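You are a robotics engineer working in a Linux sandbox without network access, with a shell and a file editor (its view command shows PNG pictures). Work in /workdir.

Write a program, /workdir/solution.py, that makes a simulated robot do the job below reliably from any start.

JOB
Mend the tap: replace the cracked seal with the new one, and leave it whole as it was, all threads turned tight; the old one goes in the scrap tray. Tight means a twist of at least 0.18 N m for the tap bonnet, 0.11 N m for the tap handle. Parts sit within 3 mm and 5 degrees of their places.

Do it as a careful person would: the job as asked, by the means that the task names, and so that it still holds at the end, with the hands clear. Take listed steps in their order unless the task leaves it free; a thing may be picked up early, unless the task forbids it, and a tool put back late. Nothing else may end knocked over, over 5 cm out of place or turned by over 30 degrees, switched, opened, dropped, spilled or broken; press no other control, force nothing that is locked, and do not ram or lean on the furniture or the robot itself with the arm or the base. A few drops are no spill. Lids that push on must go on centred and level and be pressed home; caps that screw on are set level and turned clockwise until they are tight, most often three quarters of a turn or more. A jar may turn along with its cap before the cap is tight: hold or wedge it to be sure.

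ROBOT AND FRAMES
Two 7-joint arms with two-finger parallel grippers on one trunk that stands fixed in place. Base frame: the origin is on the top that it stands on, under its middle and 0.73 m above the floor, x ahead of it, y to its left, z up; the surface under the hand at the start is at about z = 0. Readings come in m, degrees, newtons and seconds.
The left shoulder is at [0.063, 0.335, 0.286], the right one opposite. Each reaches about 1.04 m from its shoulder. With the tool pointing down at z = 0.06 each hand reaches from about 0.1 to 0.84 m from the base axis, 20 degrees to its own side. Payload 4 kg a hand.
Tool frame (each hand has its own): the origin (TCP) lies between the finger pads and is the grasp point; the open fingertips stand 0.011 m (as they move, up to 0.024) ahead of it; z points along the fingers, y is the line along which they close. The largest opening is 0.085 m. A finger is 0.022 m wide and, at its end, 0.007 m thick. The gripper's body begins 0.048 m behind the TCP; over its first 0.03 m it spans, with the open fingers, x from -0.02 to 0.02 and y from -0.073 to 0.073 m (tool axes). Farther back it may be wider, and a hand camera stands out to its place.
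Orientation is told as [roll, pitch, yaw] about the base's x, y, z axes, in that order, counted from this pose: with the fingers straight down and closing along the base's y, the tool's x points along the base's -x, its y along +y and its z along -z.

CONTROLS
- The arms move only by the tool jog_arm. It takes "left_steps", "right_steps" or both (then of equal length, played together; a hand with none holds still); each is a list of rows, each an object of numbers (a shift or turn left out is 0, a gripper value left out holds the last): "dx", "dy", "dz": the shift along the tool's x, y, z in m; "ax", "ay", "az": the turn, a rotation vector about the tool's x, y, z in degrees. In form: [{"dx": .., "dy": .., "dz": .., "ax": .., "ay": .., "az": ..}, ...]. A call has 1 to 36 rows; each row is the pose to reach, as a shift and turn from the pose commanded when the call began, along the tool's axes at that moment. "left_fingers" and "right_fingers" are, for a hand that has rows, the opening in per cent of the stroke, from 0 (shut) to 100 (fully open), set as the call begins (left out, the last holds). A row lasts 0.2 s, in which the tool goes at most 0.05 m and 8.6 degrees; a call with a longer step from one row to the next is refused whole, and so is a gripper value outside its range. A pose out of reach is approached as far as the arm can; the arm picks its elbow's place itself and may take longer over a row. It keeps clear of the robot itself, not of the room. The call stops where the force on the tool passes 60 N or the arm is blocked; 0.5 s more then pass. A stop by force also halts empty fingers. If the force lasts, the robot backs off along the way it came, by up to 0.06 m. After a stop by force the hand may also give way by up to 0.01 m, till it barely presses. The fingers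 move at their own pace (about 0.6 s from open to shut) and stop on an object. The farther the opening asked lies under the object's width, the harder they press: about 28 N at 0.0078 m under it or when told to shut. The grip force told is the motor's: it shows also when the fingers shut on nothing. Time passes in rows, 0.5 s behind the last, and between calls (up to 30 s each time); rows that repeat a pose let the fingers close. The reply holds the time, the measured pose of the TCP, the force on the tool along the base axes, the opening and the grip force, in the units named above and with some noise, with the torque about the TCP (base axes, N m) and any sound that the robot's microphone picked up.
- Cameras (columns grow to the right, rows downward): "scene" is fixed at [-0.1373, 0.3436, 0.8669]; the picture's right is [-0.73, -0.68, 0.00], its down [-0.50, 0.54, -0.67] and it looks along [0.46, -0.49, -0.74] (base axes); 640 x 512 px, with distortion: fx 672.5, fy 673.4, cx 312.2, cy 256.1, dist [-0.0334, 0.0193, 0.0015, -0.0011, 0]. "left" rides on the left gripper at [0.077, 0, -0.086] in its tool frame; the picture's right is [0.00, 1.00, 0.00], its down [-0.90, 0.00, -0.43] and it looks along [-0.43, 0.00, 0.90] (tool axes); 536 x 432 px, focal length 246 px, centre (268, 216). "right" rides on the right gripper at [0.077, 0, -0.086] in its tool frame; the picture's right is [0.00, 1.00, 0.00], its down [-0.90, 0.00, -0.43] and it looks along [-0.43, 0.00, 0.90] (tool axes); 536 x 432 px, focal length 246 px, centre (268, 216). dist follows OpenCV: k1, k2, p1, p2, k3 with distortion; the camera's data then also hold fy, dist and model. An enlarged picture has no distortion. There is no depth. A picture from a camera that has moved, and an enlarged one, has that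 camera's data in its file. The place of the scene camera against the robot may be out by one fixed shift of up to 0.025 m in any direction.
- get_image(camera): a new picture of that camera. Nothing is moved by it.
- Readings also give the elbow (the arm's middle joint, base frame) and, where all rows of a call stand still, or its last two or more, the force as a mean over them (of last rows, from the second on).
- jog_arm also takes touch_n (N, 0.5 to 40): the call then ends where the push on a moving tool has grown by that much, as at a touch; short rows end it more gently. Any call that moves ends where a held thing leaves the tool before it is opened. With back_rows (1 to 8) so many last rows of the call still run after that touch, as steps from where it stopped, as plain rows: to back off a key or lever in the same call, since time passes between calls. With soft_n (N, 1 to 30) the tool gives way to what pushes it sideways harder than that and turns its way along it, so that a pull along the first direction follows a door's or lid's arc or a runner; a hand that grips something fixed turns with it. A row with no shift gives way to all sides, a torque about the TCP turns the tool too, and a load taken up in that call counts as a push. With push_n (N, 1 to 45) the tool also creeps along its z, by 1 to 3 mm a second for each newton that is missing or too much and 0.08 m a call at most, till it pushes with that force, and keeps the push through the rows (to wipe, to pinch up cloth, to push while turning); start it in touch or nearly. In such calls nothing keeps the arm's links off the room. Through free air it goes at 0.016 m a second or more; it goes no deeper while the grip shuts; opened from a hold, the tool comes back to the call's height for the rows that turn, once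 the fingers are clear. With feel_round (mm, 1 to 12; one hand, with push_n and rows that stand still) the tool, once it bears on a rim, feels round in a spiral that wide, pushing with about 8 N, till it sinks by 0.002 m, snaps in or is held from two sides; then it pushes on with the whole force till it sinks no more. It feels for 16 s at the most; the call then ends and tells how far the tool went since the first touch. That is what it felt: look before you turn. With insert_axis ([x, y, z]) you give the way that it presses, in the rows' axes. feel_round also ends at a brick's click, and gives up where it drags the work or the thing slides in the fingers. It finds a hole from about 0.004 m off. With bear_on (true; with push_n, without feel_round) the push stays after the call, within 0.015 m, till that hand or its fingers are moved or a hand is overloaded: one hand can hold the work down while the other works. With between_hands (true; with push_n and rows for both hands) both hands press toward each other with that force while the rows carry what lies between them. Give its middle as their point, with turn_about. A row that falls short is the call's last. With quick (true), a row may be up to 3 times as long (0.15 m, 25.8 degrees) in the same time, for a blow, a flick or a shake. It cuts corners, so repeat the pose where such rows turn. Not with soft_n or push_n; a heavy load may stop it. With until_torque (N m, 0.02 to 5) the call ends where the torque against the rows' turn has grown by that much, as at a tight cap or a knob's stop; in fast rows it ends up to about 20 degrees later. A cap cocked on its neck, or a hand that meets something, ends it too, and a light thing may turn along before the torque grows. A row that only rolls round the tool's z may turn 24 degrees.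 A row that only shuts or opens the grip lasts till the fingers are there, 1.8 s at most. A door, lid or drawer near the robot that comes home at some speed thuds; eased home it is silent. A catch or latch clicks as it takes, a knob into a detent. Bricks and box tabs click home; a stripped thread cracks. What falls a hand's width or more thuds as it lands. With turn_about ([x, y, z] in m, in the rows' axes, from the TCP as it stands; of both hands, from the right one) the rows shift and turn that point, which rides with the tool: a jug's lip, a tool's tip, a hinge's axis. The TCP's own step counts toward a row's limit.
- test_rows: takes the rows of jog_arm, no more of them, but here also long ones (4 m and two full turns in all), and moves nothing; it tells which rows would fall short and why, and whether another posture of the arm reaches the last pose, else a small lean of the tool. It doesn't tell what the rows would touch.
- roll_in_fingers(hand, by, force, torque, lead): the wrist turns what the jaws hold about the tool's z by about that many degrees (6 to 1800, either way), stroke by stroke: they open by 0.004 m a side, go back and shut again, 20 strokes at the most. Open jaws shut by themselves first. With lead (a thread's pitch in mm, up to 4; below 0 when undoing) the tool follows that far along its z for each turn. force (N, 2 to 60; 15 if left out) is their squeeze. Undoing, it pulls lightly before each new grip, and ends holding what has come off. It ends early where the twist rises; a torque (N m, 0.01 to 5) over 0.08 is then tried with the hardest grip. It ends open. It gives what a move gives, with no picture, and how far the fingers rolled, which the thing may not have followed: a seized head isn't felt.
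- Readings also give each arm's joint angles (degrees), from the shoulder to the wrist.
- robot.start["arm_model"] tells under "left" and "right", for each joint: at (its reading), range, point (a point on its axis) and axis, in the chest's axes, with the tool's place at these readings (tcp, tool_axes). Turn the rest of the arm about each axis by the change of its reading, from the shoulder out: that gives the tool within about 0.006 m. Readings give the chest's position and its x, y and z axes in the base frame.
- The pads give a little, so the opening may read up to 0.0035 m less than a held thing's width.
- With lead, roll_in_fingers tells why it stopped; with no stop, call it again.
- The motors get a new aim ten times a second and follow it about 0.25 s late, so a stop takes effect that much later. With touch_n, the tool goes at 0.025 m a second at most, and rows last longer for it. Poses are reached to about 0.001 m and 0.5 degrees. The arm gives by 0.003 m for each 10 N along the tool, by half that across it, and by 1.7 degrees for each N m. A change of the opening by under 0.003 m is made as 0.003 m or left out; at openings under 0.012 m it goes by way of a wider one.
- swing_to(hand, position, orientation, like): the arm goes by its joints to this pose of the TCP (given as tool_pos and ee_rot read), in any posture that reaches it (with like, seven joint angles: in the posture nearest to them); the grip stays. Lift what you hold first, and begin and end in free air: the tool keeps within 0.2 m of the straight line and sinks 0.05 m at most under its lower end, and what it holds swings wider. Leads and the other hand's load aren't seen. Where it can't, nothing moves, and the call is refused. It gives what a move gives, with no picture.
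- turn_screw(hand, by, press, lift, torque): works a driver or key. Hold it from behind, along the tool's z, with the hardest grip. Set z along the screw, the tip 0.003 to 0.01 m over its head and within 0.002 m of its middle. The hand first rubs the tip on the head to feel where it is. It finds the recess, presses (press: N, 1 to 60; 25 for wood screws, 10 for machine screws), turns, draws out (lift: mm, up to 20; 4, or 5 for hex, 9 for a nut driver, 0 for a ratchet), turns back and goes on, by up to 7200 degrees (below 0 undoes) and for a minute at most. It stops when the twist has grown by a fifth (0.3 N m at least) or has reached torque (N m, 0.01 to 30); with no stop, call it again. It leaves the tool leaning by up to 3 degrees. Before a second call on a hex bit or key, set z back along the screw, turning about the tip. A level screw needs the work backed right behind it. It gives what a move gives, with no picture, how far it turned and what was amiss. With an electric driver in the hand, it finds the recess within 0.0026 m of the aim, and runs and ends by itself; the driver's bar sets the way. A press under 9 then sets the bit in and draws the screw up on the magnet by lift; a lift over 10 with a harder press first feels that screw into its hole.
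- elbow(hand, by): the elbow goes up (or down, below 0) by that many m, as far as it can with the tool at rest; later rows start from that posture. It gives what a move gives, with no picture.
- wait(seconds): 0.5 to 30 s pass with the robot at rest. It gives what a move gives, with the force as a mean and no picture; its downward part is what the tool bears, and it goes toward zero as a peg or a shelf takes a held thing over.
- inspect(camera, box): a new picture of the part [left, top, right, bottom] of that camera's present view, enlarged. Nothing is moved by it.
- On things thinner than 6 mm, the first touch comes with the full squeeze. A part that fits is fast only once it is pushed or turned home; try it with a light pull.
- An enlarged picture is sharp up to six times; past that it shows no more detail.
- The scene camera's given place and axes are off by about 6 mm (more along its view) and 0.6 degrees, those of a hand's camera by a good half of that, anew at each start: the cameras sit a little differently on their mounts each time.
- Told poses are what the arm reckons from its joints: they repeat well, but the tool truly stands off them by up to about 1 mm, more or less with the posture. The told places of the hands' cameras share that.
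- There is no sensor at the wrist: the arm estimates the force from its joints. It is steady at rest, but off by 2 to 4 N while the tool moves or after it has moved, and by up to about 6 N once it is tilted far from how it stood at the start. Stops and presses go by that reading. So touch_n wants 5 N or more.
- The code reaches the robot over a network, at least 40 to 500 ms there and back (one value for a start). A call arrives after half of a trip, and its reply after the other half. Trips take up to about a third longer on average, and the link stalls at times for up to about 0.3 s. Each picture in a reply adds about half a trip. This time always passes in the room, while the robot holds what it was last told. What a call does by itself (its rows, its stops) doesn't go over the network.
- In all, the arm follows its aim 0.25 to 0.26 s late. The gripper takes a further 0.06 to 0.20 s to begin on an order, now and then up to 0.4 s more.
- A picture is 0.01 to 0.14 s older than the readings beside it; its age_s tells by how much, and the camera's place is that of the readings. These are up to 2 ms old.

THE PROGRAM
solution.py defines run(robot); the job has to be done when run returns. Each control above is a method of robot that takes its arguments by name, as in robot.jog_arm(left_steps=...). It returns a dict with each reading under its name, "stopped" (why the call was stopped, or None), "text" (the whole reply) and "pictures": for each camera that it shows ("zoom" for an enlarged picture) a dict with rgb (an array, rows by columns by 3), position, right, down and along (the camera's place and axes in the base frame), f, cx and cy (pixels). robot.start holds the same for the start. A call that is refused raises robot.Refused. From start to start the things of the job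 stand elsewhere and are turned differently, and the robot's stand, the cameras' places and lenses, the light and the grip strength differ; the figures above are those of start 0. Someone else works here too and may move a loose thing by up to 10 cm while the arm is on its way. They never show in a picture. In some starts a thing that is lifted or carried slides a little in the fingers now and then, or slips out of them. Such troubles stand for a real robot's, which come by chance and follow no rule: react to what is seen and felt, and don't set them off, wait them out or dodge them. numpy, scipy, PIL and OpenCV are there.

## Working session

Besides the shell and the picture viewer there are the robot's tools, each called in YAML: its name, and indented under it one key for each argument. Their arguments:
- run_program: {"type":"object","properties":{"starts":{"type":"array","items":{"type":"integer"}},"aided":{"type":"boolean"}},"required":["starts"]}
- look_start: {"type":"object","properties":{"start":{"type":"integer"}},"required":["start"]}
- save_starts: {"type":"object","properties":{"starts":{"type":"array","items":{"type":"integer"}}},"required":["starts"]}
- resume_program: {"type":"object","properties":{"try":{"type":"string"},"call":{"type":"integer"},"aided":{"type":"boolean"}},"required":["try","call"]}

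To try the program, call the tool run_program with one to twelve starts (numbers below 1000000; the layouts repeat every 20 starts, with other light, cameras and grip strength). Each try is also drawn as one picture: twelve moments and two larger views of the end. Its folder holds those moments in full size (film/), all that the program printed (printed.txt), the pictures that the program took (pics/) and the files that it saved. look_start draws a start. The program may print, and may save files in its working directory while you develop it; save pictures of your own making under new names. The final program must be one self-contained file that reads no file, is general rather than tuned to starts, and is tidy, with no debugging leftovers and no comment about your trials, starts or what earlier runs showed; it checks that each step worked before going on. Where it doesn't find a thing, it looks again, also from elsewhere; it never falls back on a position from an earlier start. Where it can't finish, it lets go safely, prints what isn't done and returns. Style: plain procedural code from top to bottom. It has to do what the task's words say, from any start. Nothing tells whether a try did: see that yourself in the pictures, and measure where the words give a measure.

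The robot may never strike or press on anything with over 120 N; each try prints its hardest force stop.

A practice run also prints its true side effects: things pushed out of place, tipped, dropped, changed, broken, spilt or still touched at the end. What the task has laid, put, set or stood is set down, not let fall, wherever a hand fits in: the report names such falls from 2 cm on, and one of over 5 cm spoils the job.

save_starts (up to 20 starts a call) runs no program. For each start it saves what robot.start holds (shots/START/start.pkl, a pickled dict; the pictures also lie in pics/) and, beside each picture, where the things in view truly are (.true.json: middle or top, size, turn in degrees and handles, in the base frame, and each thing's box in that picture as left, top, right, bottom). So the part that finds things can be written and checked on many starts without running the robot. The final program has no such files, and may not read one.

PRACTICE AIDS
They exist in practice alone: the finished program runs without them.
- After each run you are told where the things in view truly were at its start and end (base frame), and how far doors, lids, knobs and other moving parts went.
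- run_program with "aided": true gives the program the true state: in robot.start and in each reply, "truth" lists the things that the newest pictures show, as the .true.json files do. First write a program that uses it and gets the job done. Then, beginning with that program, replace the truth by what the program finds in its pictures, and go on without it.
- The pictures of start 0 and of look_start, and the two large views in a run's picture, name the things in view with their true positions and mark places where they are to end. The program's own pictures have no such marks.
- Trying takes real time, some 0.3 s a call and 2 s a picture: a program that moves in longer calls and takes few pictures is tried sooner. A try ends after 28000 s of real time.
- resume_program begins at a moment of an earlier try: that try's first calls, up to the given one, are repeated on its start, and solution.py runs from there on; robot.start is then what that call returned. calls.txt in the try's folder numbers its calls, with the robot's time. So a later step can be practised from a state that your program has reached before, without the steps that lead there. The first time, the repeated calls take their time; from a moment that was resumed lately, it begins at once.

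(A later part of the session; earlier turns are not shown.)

View /workdir/runs/048_start119/film.png

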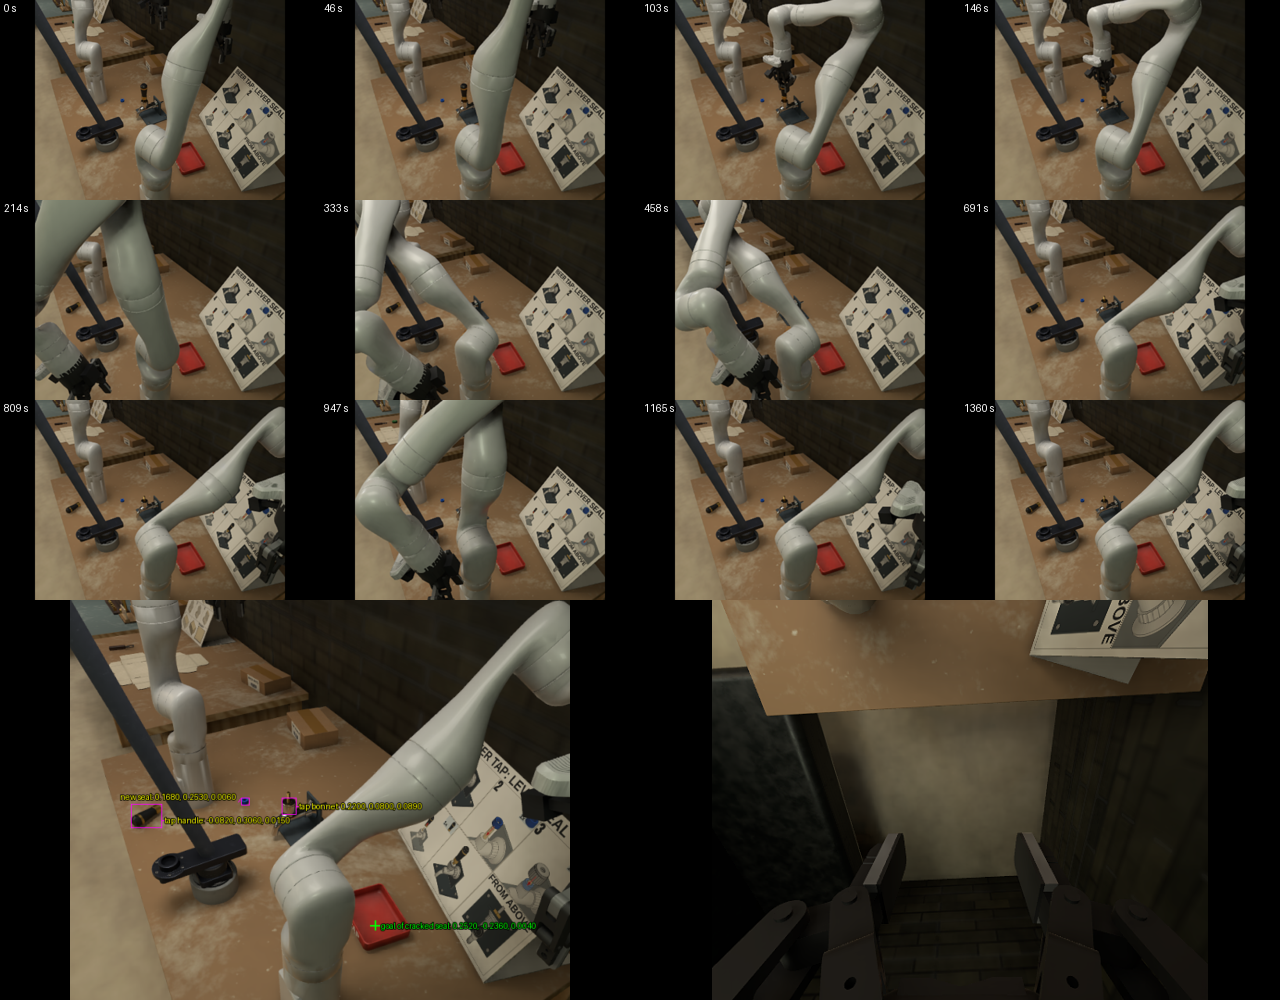

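```bash
cd /workdir/w; cat build.sh; wc -l *.py; cat p_head.py
```

```text
cd /workdir/w
cat p_head.py v_core.py > all.py; printf '\n\n' >> all.py; cat v_plan.py p_move.py p_job.py >> all.py
if [ "$1" = final ]; then cp all.py ../solution.py; else cat all.py d_hooks.py $2 > ../solution.py; fi
python3 lint.py; python3 -c "import ast;ast.parse(open('/workdir/solution.py').read())"
  1521 all.py
  1099 all_019.py
  1462 all_035.py
    37 cal1.py
    47 cal2.py
    91 d_hooks.py
    11 dev.py
    22 e1.py
    18 e10.py
    23 e11.py
    26 e12.py
    14 e2.py
    19 e20.py
    35 e21.py
    35 e22.py
    53 e23.py
    43 e24.py
    12 e3.py
    16 e30.py
    17 e30a.py
    18 e31.py
     5 e32.py
     6 e32a.py
    13 e4.py
    19 e40.py
    20 e41.py
    21 e41a.py
    23 e5.py
    33 e6.py
    27 e7.py
    24 e8.py
    10 e9.py
    30 e_lib.py
     4 ed.py
    33 geo.py
    80 lib.py
    80 lib0.py
     5 lint.py
     8 mont.py
    65 p_head.py
   646 p_job.py
   371 p_move.py
    13 show.py
     9 t1.py
    10 t10.py
    12 t11.py
     9 t12.py
    18 t13.py
    12 t14.py
    14 t15.py
    12 t16.py
    13 t17.py
     7 t18.py
    17 t19.py
    12 t2.py
     7 t20.py
    18 t21.py
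    23 t22.py
     9 t23.py
     9 t3.py
    19 t30.py
    19 t31.py
    21 t32.py
    13 t33.py
     9 t34.py
    12 t35.py
    16 t36.py
     9 t37.py
    23 t4.py
    14 t5.py
    11 t6.py
    17 t7.py
    19 t8.py
    11 t9.py
   259 v_core.py
    21 v_head.py
   178 v_plan.py
    72 vis0.py
  7109 total
"""Mend the tap: handle and bonnet off, cracked seal into the scrap tray, new seal on, all screwed tight again.

Lengths are in metres unless marked. A pose is [x, y, z, roll, pitch, yaw] of a tool, angles in degrees;
its pitch is called the lean. One arm works at a time while the other waits at its side.
"""
import cv2
import numpy as np
from scipy.optimize import least_squares
from scipy.spatial.transform import Rotation

UP = np.array([0.0, 0.0, 1.0])
SIDE = {'left': 1, 'right': -1}
SHOULDER = np.array([0.063, 0.335, 0.286])
POSTS = [((0, 0), 0.14), ((0.063, 0.335), 0.2), ((0.063, -0.335), 0.2)]  # trunk and arm bases, with a berth for each
PARKED = [-45, 0, 0, 86, 0, 94, 125]  # joint angles of a waiting arm
YAWS = range(-150, 151, 15)
LEANS = (-35, -20, -10, 0, 10, 20, 35, 45, 55)
TOO_AWKWARD = 40
STUD_TOP = 0.127
TRAY_FLOOR = 0.004
STROKE = 120  # degrees of one turn of the wrist on a thread
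TIGHT = 0.23  # N m that a thread has to bear

# The table top as a map of square cells.
CELL = 0.002
CELLS = np.stack(np.meshgrid(np.arange(-0.1, 0.78, CELL), np.arange(-0.56, 0.6, CELL), 0.0, indexing='ij'), -1)[:, :, 0]
WORK_AREA = (CELLS[..., 0] > -0.06) & (CELLS[..., 0] < 0.56) & (abs(CELLS[..., 1] - 0.02) < 0.48)
MAST_CELLS = (abs(CELLS[..., 0] + 0.02) < 0.09) & (abs(CELLS[..., 1]) < 0.034) | (np.linalg.norm(CELLS, axis=2) < 0.05)
ARM_CELLS = np.hypot(CELLS[..., 0] - SHOULDER[0], abs(CELLS[..., 1]) - SHOULDER[1]) < 0.048
ROBOT_CELLS = MAST_CELLS | ARM_CELLS

# Edges of a finger pad as its camera sees them: both ends (mm, y from the pad's face), points, brighter side.
PAD_EDGES = [((8, 0.2, 21.45), (-8, 0.2, 21.45), 12, -1), ((-11.2, 0.2, 19), (-11.2, 0.2, -12), 20, -1),
             ((10.9, 5.5, 17.75), (10.9, 2.5, 17.75), 6, -1), ((10.9, 6.8, -12), (10.9, 6.8, 10), 10, 1),
             ((10.9, 1.7, 17), (10.9, 1.7, -12), 12, 1), ((10.9, 3, -16.2), (10.9, 6.5, -16.2), 8, 1),
             ((-11.2, 0.8, -16.1), (-11.2, 3, -16.1), 5, -1)]

# The round parts. profile, rims, flanks and bore are (radius, height) in mm; seat is the height of the centre on
# the whole tap; the pads shut to `shut` and hold `grip` above the centre, `depth` ahead of the tool's origin.
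# The seals have no thread (no turns), are soft, and are the same either way up.
HANDLE = dict(name='handle', width=0.0305, height=0.079, taper=0.058, seat=0.1535, pitch=0.00125, turns=6,
              shut=0.0185, grip=0.0245, depth=0.0, bore=[(0, 0), (0, 79)],
              profile=[(12, 0), (12, 17), (11.2, 18), (15.5, 59), (15.5, 72), (10, 79)],
              rims=[(12, 0), (12, 17), (15.7, 59), (15.8, 66), (15.5, 72), (10, 79)],
              flanks=[((12, 1), (12, 16), 5), ((11.4, 20), (15.3, 57), 14)])
BONNET = dict(name='bonnet', width=0.034, height=0.023, taper=0.0, seat=0.0895, pitch=0.0015, turns=3,
              shut=0.022, grip=0.0, depth=0.016, bore=[(12.6, 0), (12.4, 20), (5.4, 21), (5.4, 23)],
              profile=[(17.1, 0), (17.1, 19), (16.3, 22), (15.6, 23)],
              rims=[(17, 0), (13, 0), (17.1, 18.9), (15.55, 23), (5.6, 22.9)], flanks=[((17, 1), (17, 18), 6)])
NEW_SEAL = dict(name='new seal', width=0.0207, height=0.011, taper=0.0, seat=0.0915, pitch=0.0, turns=0,
                shut=0.017, grip=0.0, depth=0.021, bore=[(5.2, 0), (5.2, 11)],
                profile=[(9.7, 0), (10.5, 0.7), (10.5, 10.3), (9.7, 11)],
                rims=[(6.3, 0), (5.2, 1), (10.5, 0.7), (10.5, 10.3), (5.2, 10), (6.3, 11)],
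                flanks=[((10.5, 1), (10.5, 10), 4)])
OLD_SEAL = dict(NEW_SEAL, name='cracked seal')
PARTS = (HANDLE, BONNET, OLD_SEAL, NEW_SEAL)

state = {}  # the robot, its last readings, the commanded poses, the cameras, the working hand, what it holds
world = {}  # where things were last seen


class Setback(Exception):
    """Something did not go as planned."""
```

```bash
cd /workdir/w; cat p_move.py
```

```text
# ---------------------------------------------------------------- moving an arm

def axes_of(pose):
    return Rotation.from_euler('xyz', pose[3:], degrees=True).as_matrix() @ np.diag([-1.0, 1.0, -1.0])


def raised(pose, by):
    return pose + [0, 0, by, 0, 0, 0]


def backed(pose, by):
    """The pose drawn back along the fingers."""
    return np.r_[pose[:3] - by * axes_of(pose)[:, 2], pose[3:]]


def reading(hand, name):
    return np.array(state['readings'][f'{hand}_{name}'])


def measured(hand):
    return np.r_[reading(hand, 'tool_pos'), reading(hand, 'ee_rot')]


def rows_to(hand, poses):
    start = state['aim'][hand]
    axes, rows = axes_of(start), []
    for pose in poses:
        turn = Rotation.from_matrix(axes.T @ axes_of(pose)).as_rotvec(degrees=True)
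        rows.append(dict(zip(('dx', 'dy', 'dz', 'ax', 'ay', 'az'), map(float, np.r_[(pose - start)[:3] @ axes, turn]))))
    return {f'{hand}_steps': rows}


def jog(hand, poses, opening=None, bound=False, **options):
    """Play these poses as rows; True unless the call was stopped. bound: the tool holds on to something fixed."""
    if opening is not None:
        options[f'{hand}_fingers'] = float(np.clip(opening / 0.085 * 100, 0, 100))
    state['readings'] = state['robot'].jog_arm(**rows_to(hand, poses), **options)
    stopped, miss = state['readings']['stopped'], measured(hand) - poses[-1]
    if stopped or np.linalg.norm(miss[:3]) > (0.006 if bound else 0.0015) or max(abs(miss[3:])) > 3:
        state['aim'][hand] = measured(hand)
    else:
        state['aim'][hand] = poses[-1] + (0 if bound else 0.25) * miss
    if state['held'] and reading(state['hand'], 'finger_force') < 1.5:
        part, state['held'] = state['held'][0], None
        world['last seen'][part['name']] = measured(state['hand'])[:3]
        raise Setback(f"the {part['name']} has slipped out of the fingers")
    return not stopped


def straight(start, end, pace=0.04, turn=7.5):
    angle = np.linalg.norm(end[3:] - start[3:])
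    count = int(max(1, np.ceil(np.linalg.norm(end[:3] - start[:3]) / pace), np.ceil(angle / turn)))
    return list(np.linspace(start, end, count + 1)[1:])


def path_by(corners, pace=0.04):
    return [pose for a, b in zip(corners, corners[1:]) if max(abs(a - b)) > 1e-6 for pose in straight(a, b, pace)]


def glide(hand, poses, opening=None, **options):
    """Play a path of any length; True unless it was stopped. A leaning hand draws the elbow down, so lift it often."""
    start = state['aim'][hand]
    leaning = max(abs(start[4]), abs(poses[-1][4])) > 25 and 'touch_n' not in options
    chunk = 4 if leaning else 18 if abs(poses[-1][5] - start[5]) > 150 else 32
    for k in range(0, len(poses), chunk):
        rows = straight(state['aim'][hand], poses[k], 0.045, 8) + poses[k + 1:k + chunk]
        if not jog(hand, rows, opening if k == 0 else None, **options):
            return False
        if leaning and reading(hand, 'elbow')[2] < min(0.48, arm_points(hand, state['aim'][hand])[0][2] - 0.02):
            state['readings'] = state['robot'].elbow(hand=hand, by=0.2)
    return True


def feel_to(hand, pose, force=9, pace=0.005):
    """Go slowly toward a pose; True if nothing was touched on the way."""
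    return glide(hand, straight(state['aim'][hand], pose, pace), touch_n=force)


def is_at(hand, pose):
    miss = measured(hand) - pose
    return np.linalg.norm(miss[:3]) < 0.003 and max(abs(miss[3:])) < 2


def go(hand, *waypoints, opening=None):
    """Go through free air by these poses, and make sure of the last one."""
    for _ in range(3):
        whole = glide(hand, path_by([state['aim'][hand], *waypoints]) + [waypoints[-1]], opening)
        if is_at(hand, waypoints[-1]):
            return
        if not whole:
            break
        waypoints = waypoints[-1:]
    raise Setback(f'the {hand} arm did not get to where it was sent')


def set_fingers(hand, opening):
    jog(hand, [state['aim'][hand]], opening, bound=True)


# ---------------------------------------------------------------- room for the hand

def same_place(a, b):
    return b is not None and np.linalg.norm(a[:2] - b[:2]) < 0.009


def height_map(without=None):
    """How high things stand on each cell of the table, leaving out the stud and the parts at one place."""
    heights = np.maximum(world['clutter'], world['leaflet'])
    tap, tray = world['tap'], world['tray']
    layers = [(box_cells(tap, -0.021, 0.1, 0.07), 0.0047), (box_cells(tap, -0.06, 0.115, 0.014), 0.075),
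              (box_cells(tap, 0.045, 0.07, 0.028), 0.085), (box_cells(tap, 0.066, 0.078, 0.045), 0.106),
              (box_cells(tray, -0.066, 0.066, 0.051) & ~box_cells(tray, -0.062, 0.062, 0.047), 0.026),
              (box_cells(tray, -0.066, 0.066, 0.051), TRAY_FLOOR), (MAST_CELLS, 0.108), (ARM_CELLS, 0.34)]
    if not same_place(tap, without):
        layers.append((round_cells(tap, 0.017), STUD_TOP))
    for part, centre, axis in world['parts'].values():
        if not same_place(centre, without):
            layers += [(round_cells(centre + k * part['height'] * axis, part['width'] / 2),
                        centre[2] + resting_height(part, -axis)) for k in (-0.35, 0, 0.35)]
    for cells, height in layers:
        heights[cells] = np.maximum(heights[cells], height)
    return heights


def obstacles(without=None):
    """The tops of the things that stand on the table, as a thinned list of points."""
    heights = cv2.dilate(height_map(without), np.ones((3, 3), np.uint8))[1::3, 1::3]
    return (CELLS[1::3, 1::3] + heights[..., None] * UP)[heights > 0.006]


def hand_balls(opening):
    """The hand as balls (x, y, z, radius) in tool axes."""
    balls = [(0, 0, z, 0.047) for z in (-0.11, -0.16, -0.21, -0.26, -0.31)]
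    for side in (1, -1):
        pad = opening / 2 + 0.004
        balls += [(x, side * pad, z, 0.005) for x in (-0.007, 0.007) for z in (0.019, 0.005)]
        balls += [(0, side * (pad + 0.009), -0.008, 0.015), (0, side * (pad / 2 + 0.031), -0.035, 0.018),
                  (0, side * 0.044, -0.068, 0.024), (0.085, side * 0.01, -0.097, 0.028)]
    return np.array(balls)


def placed(balls, pose):
    return np.c_[pose[:3] + balls[:, :3] @ axes_of(pose).T, balls[:, 3]]


def clearance(balls, tops):
    """The least gap between these balls and the things on the table, up to 0.05."""
    near = tops[np.linalg.norm(tops[:, :2] - balls[:, :2].mean(0), axis=1) < 0.28]
    gaps = balls[:, None, :3] - near
    gaps[..., 2] = np.maximum(gaps[..., 2], 0)
    return min(0.05, (np.linalg.norm(gaps, axis=2) - balls[:, 3:]).min(initial=1))


def arm_points(hand, pose):
    """Elbow and wrist of an arm that holds this pose with its elbow up."""
    wrist = pose[:3] - 0.3125 * axes_of(pose)[:, 2]
    out = wrist - SHOULDER * [1, SIDE[hand], 1]
    reach = np.linalg.norm(out)
    slope = np.arcsin(out[2] / reach) - np.arccos(np.clip((reach ** 2 - 0.0783) / (0.6286 * reach), -1, 1))
    return wrist - 0.3143 * (np.cos(slope) * unit(out * [1, 1, 0]) + np.sin(slope) * UP), wrist


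def wrist_reach(hand, pose):
    return np.linalg.norm(arm_points(hand, pose)[1] - SHOULDER * [1, SIDE[hand], 1])


def bearing(hand, place):
    """The yaw at which the hand's camera would point at its own shoulder: the wrist's end of travel."""
    return np.degrees(np.arctan2(place[1] - SIDE[hand] * SHOULDER[1], place[0] - SHOULDER[0]))


def easy_yaw(hand, place, wish=0.0):
    return np.clip(wish, *np.sort(bearing(hand, place) + SIDE[hand] * np.array([50, 250])))


def strain(hand, pose):
    """How awkward a pose is for this arm: under 1 is comfortable."""
    axes, (elbow, wrist) = axes_of(pose), arm_points(hand, pose)
    reach, camera = wrist_reach(hand, pose), pose[:3] + axes @ [0.085, 0, -0.097]
    cramped = max(0, 0.29 - reach) + max(0, reach - 0.68) + 10 * max(0, 0.04 - camera[2])
    cramped += max(0, 0.15 - np.linalg.norm((camera - SHOULDER * [1, -SIDE[hand], 1])[:2]))
    cramped += 2 * max(0, min(-pose[0], 0.05 - SIDE[hand] * pose[1]))  # across and behind the trunk
    bend = np.degrees(np.arccos(axes[:, 2] @ unit(wrist - elbow)))
    twisted = abs(pose[5] - easy_yaw(hand, wrist, pose[5])) / 2 + max(0, bend - 105)
    return (cramped / 0.016) ** 2 + (twisted / 5) ** 2 + (pose[4] / 22) ** 2 + abs(pose[5]) / 150


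def awkwardness(hand, pose, opening, tops):
    """The arm's strain at a pose, plus how hemmed in the hand is there."""
    cost, balls = strain(hand, pose), placed(hand_balls(opening), pose)
    forearm = np.c_[np.linspace(*arm_points(hand, pose), 5), np.full(5, 0.07)]
    before = placed(hand_balls(opening), backed(pose, 0.05))
    if (cost > TOO_AWKWARD or max(np.r_[balls, before, forearm] @ [1, 0, 0, 1]) > world['wall']
            or clearance(before, tops) < 0.006 or clearance(forearm, tops[tops[:, 2] < 0.3]) < 0):
        return np.inf
    crowding = ((0.05 - clearance(balls, tops)) / 0.036) ** 8
    return cost + 30 * crowding / (30 + crowding)


def round_the_robot(a, b, depth=2):
    """The waypoints that it takes between two poses to pass in front of the trunk and the arms' bases."""
    for post, berth in POSTS if depth else ():
        out = np.linspace(a, b, 21)[:, :2] - post
        radii = np.linalg.norm(out, axis=1)
        if radii.min() < min(berth, radii[0], radii[-1]) - 0.015:
            angle = np.arctan2(out[[0, -1], 1], out[[0, -1], 0]).mean()
            via = np.r_[post + (berth + 0.02) * np.array([np.cos(angle), np.sin(angle)]), (a + b)[2:] / 2]
            return round_the_robot(a, via, depth - 1) + [via] + round_the_robot(via, b, depth - 1)
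    return []


def upright(pose):
    """The pose with little lean left, unless it is so near the robot that it needs its lean."""
    near = any(np.linalg.norm(pose[:2] - post) < berth - 0.04 for post, berth in POSTS)
    return pose if near else np.r_[pose[:4], np.clip(pose[4], -12, 12), pose[5]]


def route(hand, goal):
    """Waypoints to a pose: up as far as needed, across with the hand nearly upright, and straight down.

    A held part is taken round a tall thing rather than high over it.
    """
    start, balls, tops = state['aim'][hand], hand_balls(float(reading(hand, 'width'))), obstacles()
    if state['held']:
        part, centre, axis = state['held']
        balls = np.vstack([balls] + [[*(centre + axis * k * part['height'] / 2), part['width'] / 2] for k in (-0.7, 0.7)])
    if np.linalg.norm((goal - start)[:2]) < 0.012 and max(abs(goal - start)[3:]) < 12:
        return [goal]
    tops, options = tops[tops[:, 2] < 0.3], []
    aside = np.r_[unit(np.cross((goal - start)[:3] + [1e-6, 0, 0], UP)), 0, 0, 0]
    for level in np.arange(min(start[2], goal[2]), 0.37, 0.02).tolist() + [0.37]:
        ends = [raised(pose, max(0, level - pose[2])) for pose in (start, goal)]
        first, last = map(upright, ends)
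        bends = [(first + last) / 2 + by * aside for by in (0.06, -0.06, 0.12, -0.12) if state['held'] and level > 0.2]
        bends = [[bend] for bend in bends if bend[0] > 0.15 and strain(hand, bend) < 5
                 and not round_the_robot(first, bend) + round_the_robot(bend, last)]
        for via in [round_the_robot(first, last)] + bends:
            corners = [ends[0], first, *via, last, ends[1]]
            gap = min(min(clearance(placed(balls, pose), tops), wrist_reach(hand, pose) - 0.235)
                      for pose in corners[:1] + path_by(corners, 0.02))
            if gap > 0.022:
                return corners + [goal]
            options.append((gap, -level, corners))
    return max(options, key=lambda option: option[:2])[2] + [goal]


def travel(hand, goal, opening=None):
    go(hand, *route(hand, goal), opening=opening)


def park(hand):
    """Take an arm to its own side, with the elbow straight up."""
    robot, pose = state['robot'], np.array([0.28, 0.55 * SIDE[hand], 0.42, 0, 0, 100 * SIDE[hand]])
    if not is_at(hand, pose):
        travel(hand, pose)
    if reading(hand, 'elbow')[2] < 0.69:
        try:
            state['readings'] = robot.swing_to(hand=hand, position=pose[:3].tolist(), orientation=pose[3:].tolist(),
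                                               like=PARKED)
        except robot.Refused:
            state['readings'] = robot.elbow(hand=hand, by=0.2)
        state['aim'][hand] = measured(hand)


def work_with(hand):
    """Make this the working hand, with the other one out of its way."""
    park('left' if hand == 'right' else 'right')
    state['hand'] = hand


def first_in_reach(options):
    """Hand and last pose of the least costly of the options (cost, hand, poses) that its arm can follow."""
    for cost, hand, poses in sorted(options, key=lambda option: option[0])[:40]:
        if cost < np.inf:
            work_with(hand)
            text = state['robot'].test_rows(**rows_to(hand, route(hand, poses[0]) + poses[1:]))['text']
            if 'fall short' not in text:
                return hand, poses[-1]
            state['failed'].append((hand, poses[-1]))
    raise Setback('neither arm has a clear way to the place')


def hover(hands, place, height, yaw, opening, leans=(0,)):
    """Bring one of these hands over a place on the table, pointing at it and turned about so; gives the hand."""
    tops, options = obstacles(), []
    for turn in YAWS:
        for lean in leans:
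            for higher in (0, 0.06):
                pose = backed(np.r_[place[:2], 0, 0, lean, turn], height + higher)
                options += [(awkwardness(hand, pose, opening, tops) + abs(turn - yaw) / 40 + abs(lean) / 10
                             + 50 * higher + 2 * (hand != state['hand']), hand, [pose]) for hand in hands]
    hand, pose = first_in_reach(options)
    travel(hand, pose, opening)
    return hand


# ---------------------------------------------------------------- looking

def with_tool(hand, pic):
    pose = measured(hand)
    return remounted(dict(pic, tool=(pose[:3], axes_of(pose)), opening=float(reading(hand, 'width'))), state['mount'][hand])


def wide_view(hand):
    pic = with_tool(hand, state['robot'].get_image(camera=hand)['pictures'][hand])
    origin, axes = pic['tool']
    state['camera'][hand] = dict(pic, position=(pic['position'] - origin) @ axes,
                                 **{name: pic[name] @ axes for name in ('right', 'down', 'along')})
    return pic


def close_view(hand, centre, radius):
    """An enlarged picture of a ball of that radius round a point."""
    camera, pose = state['camera'][hand], measured(hand)
    point = (centre - pose[:3]) @ axes_of(pose)
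    size = np.array(camera['rgb'].shape[1::-1])
    share = np.clip(2 * camera['f'] * radius / max((point - camera['position']) @ camera['along'], 0.01) / size[1], 0.18, 1)
    corner = np.clip(project(camera, point) - share * size / 2, 0, (1 - share) * size)
    box = [int(v) for v in (*corner, *np.minimum(corner + share * size, size))]
    return with_tool(hand, state['robot'].inspect(camera=hand, box=box)['pictures']['zoom'])


def calibrate(hand):
    """Find the true place of a hand's camera, with the table for a background to the fingers."""
    for yaw in (0, 60, -60, 120, -120):
        hover([hand], (max(world['tap'][0], 0.27), world['tap'][1]), 0.27, yaw, 0.05)
        wide_view(hand)
        pose = measured(hand)
        mount, match = fit_mount(close_view(hand, pose[:3] - 0.004 * axes_of(pose)[:, 2], 0.033))
        if match > 0.8:
            state['mount'][hand] = mount
            return
    raise Setback(f'the {hand} camera gives no clear picture of its fingers')


def view_of(hand, part, centre, margin):
    return close_view(hand, centre, np.hypot(part['height'], part['width']) / 2 + margin + 0.004)


def see_part(hand, part, centre, axis, radius):
    """Note and give the centre and axis of a part that should be within this radius of that centre."""
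    centre, axis, match = find_near(view_of(hand, part, centre, radius), part, [(centre, axis)], radius)
    if match < 0.45:
        world['parts'].pop(part['name'], None)
        raise Setback(f"the {part['name']} is not where it should be")
    world['parts'][part['name']] = (part, centre, axis)
    world['last seen'][part['name']] = centre
    return centre, axis


def height_on_stud(hand, part, rise, least_match):
    """How far over its seat the part is seen on the stud, up to about `rise`; None if it is not seen there."""
    seat = on_stud(part['seat'])
    centre, _, match = find_on_stud(view_of(hand, part, seat + rise / 2 * UP, rise / 2 + 0.004), part, seat, rise)
    if match < least_match:
        return None
    world['parts'][part['name']] = (part, on_stud(max(centre[2], seat[2])), UP)
    return centre[2] - seat[2]


def see_held(hand):
    """Measure how the held part sits in the fingers; True if it sits as it was thought to."""
    part, centre, axis = state['held']
    seen, along, match = find_in_fingers(view_of(hand, part, held_centre(measured(hand)), 0.004), part, centre, axis)
    if match > 0.45:
        state['held'] = (part, seen, along)
    return match <= 0.45 or np.linalg.norm(seen - centre) < 0.001 and along @ axis > np.cos(np.radians(2))
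```

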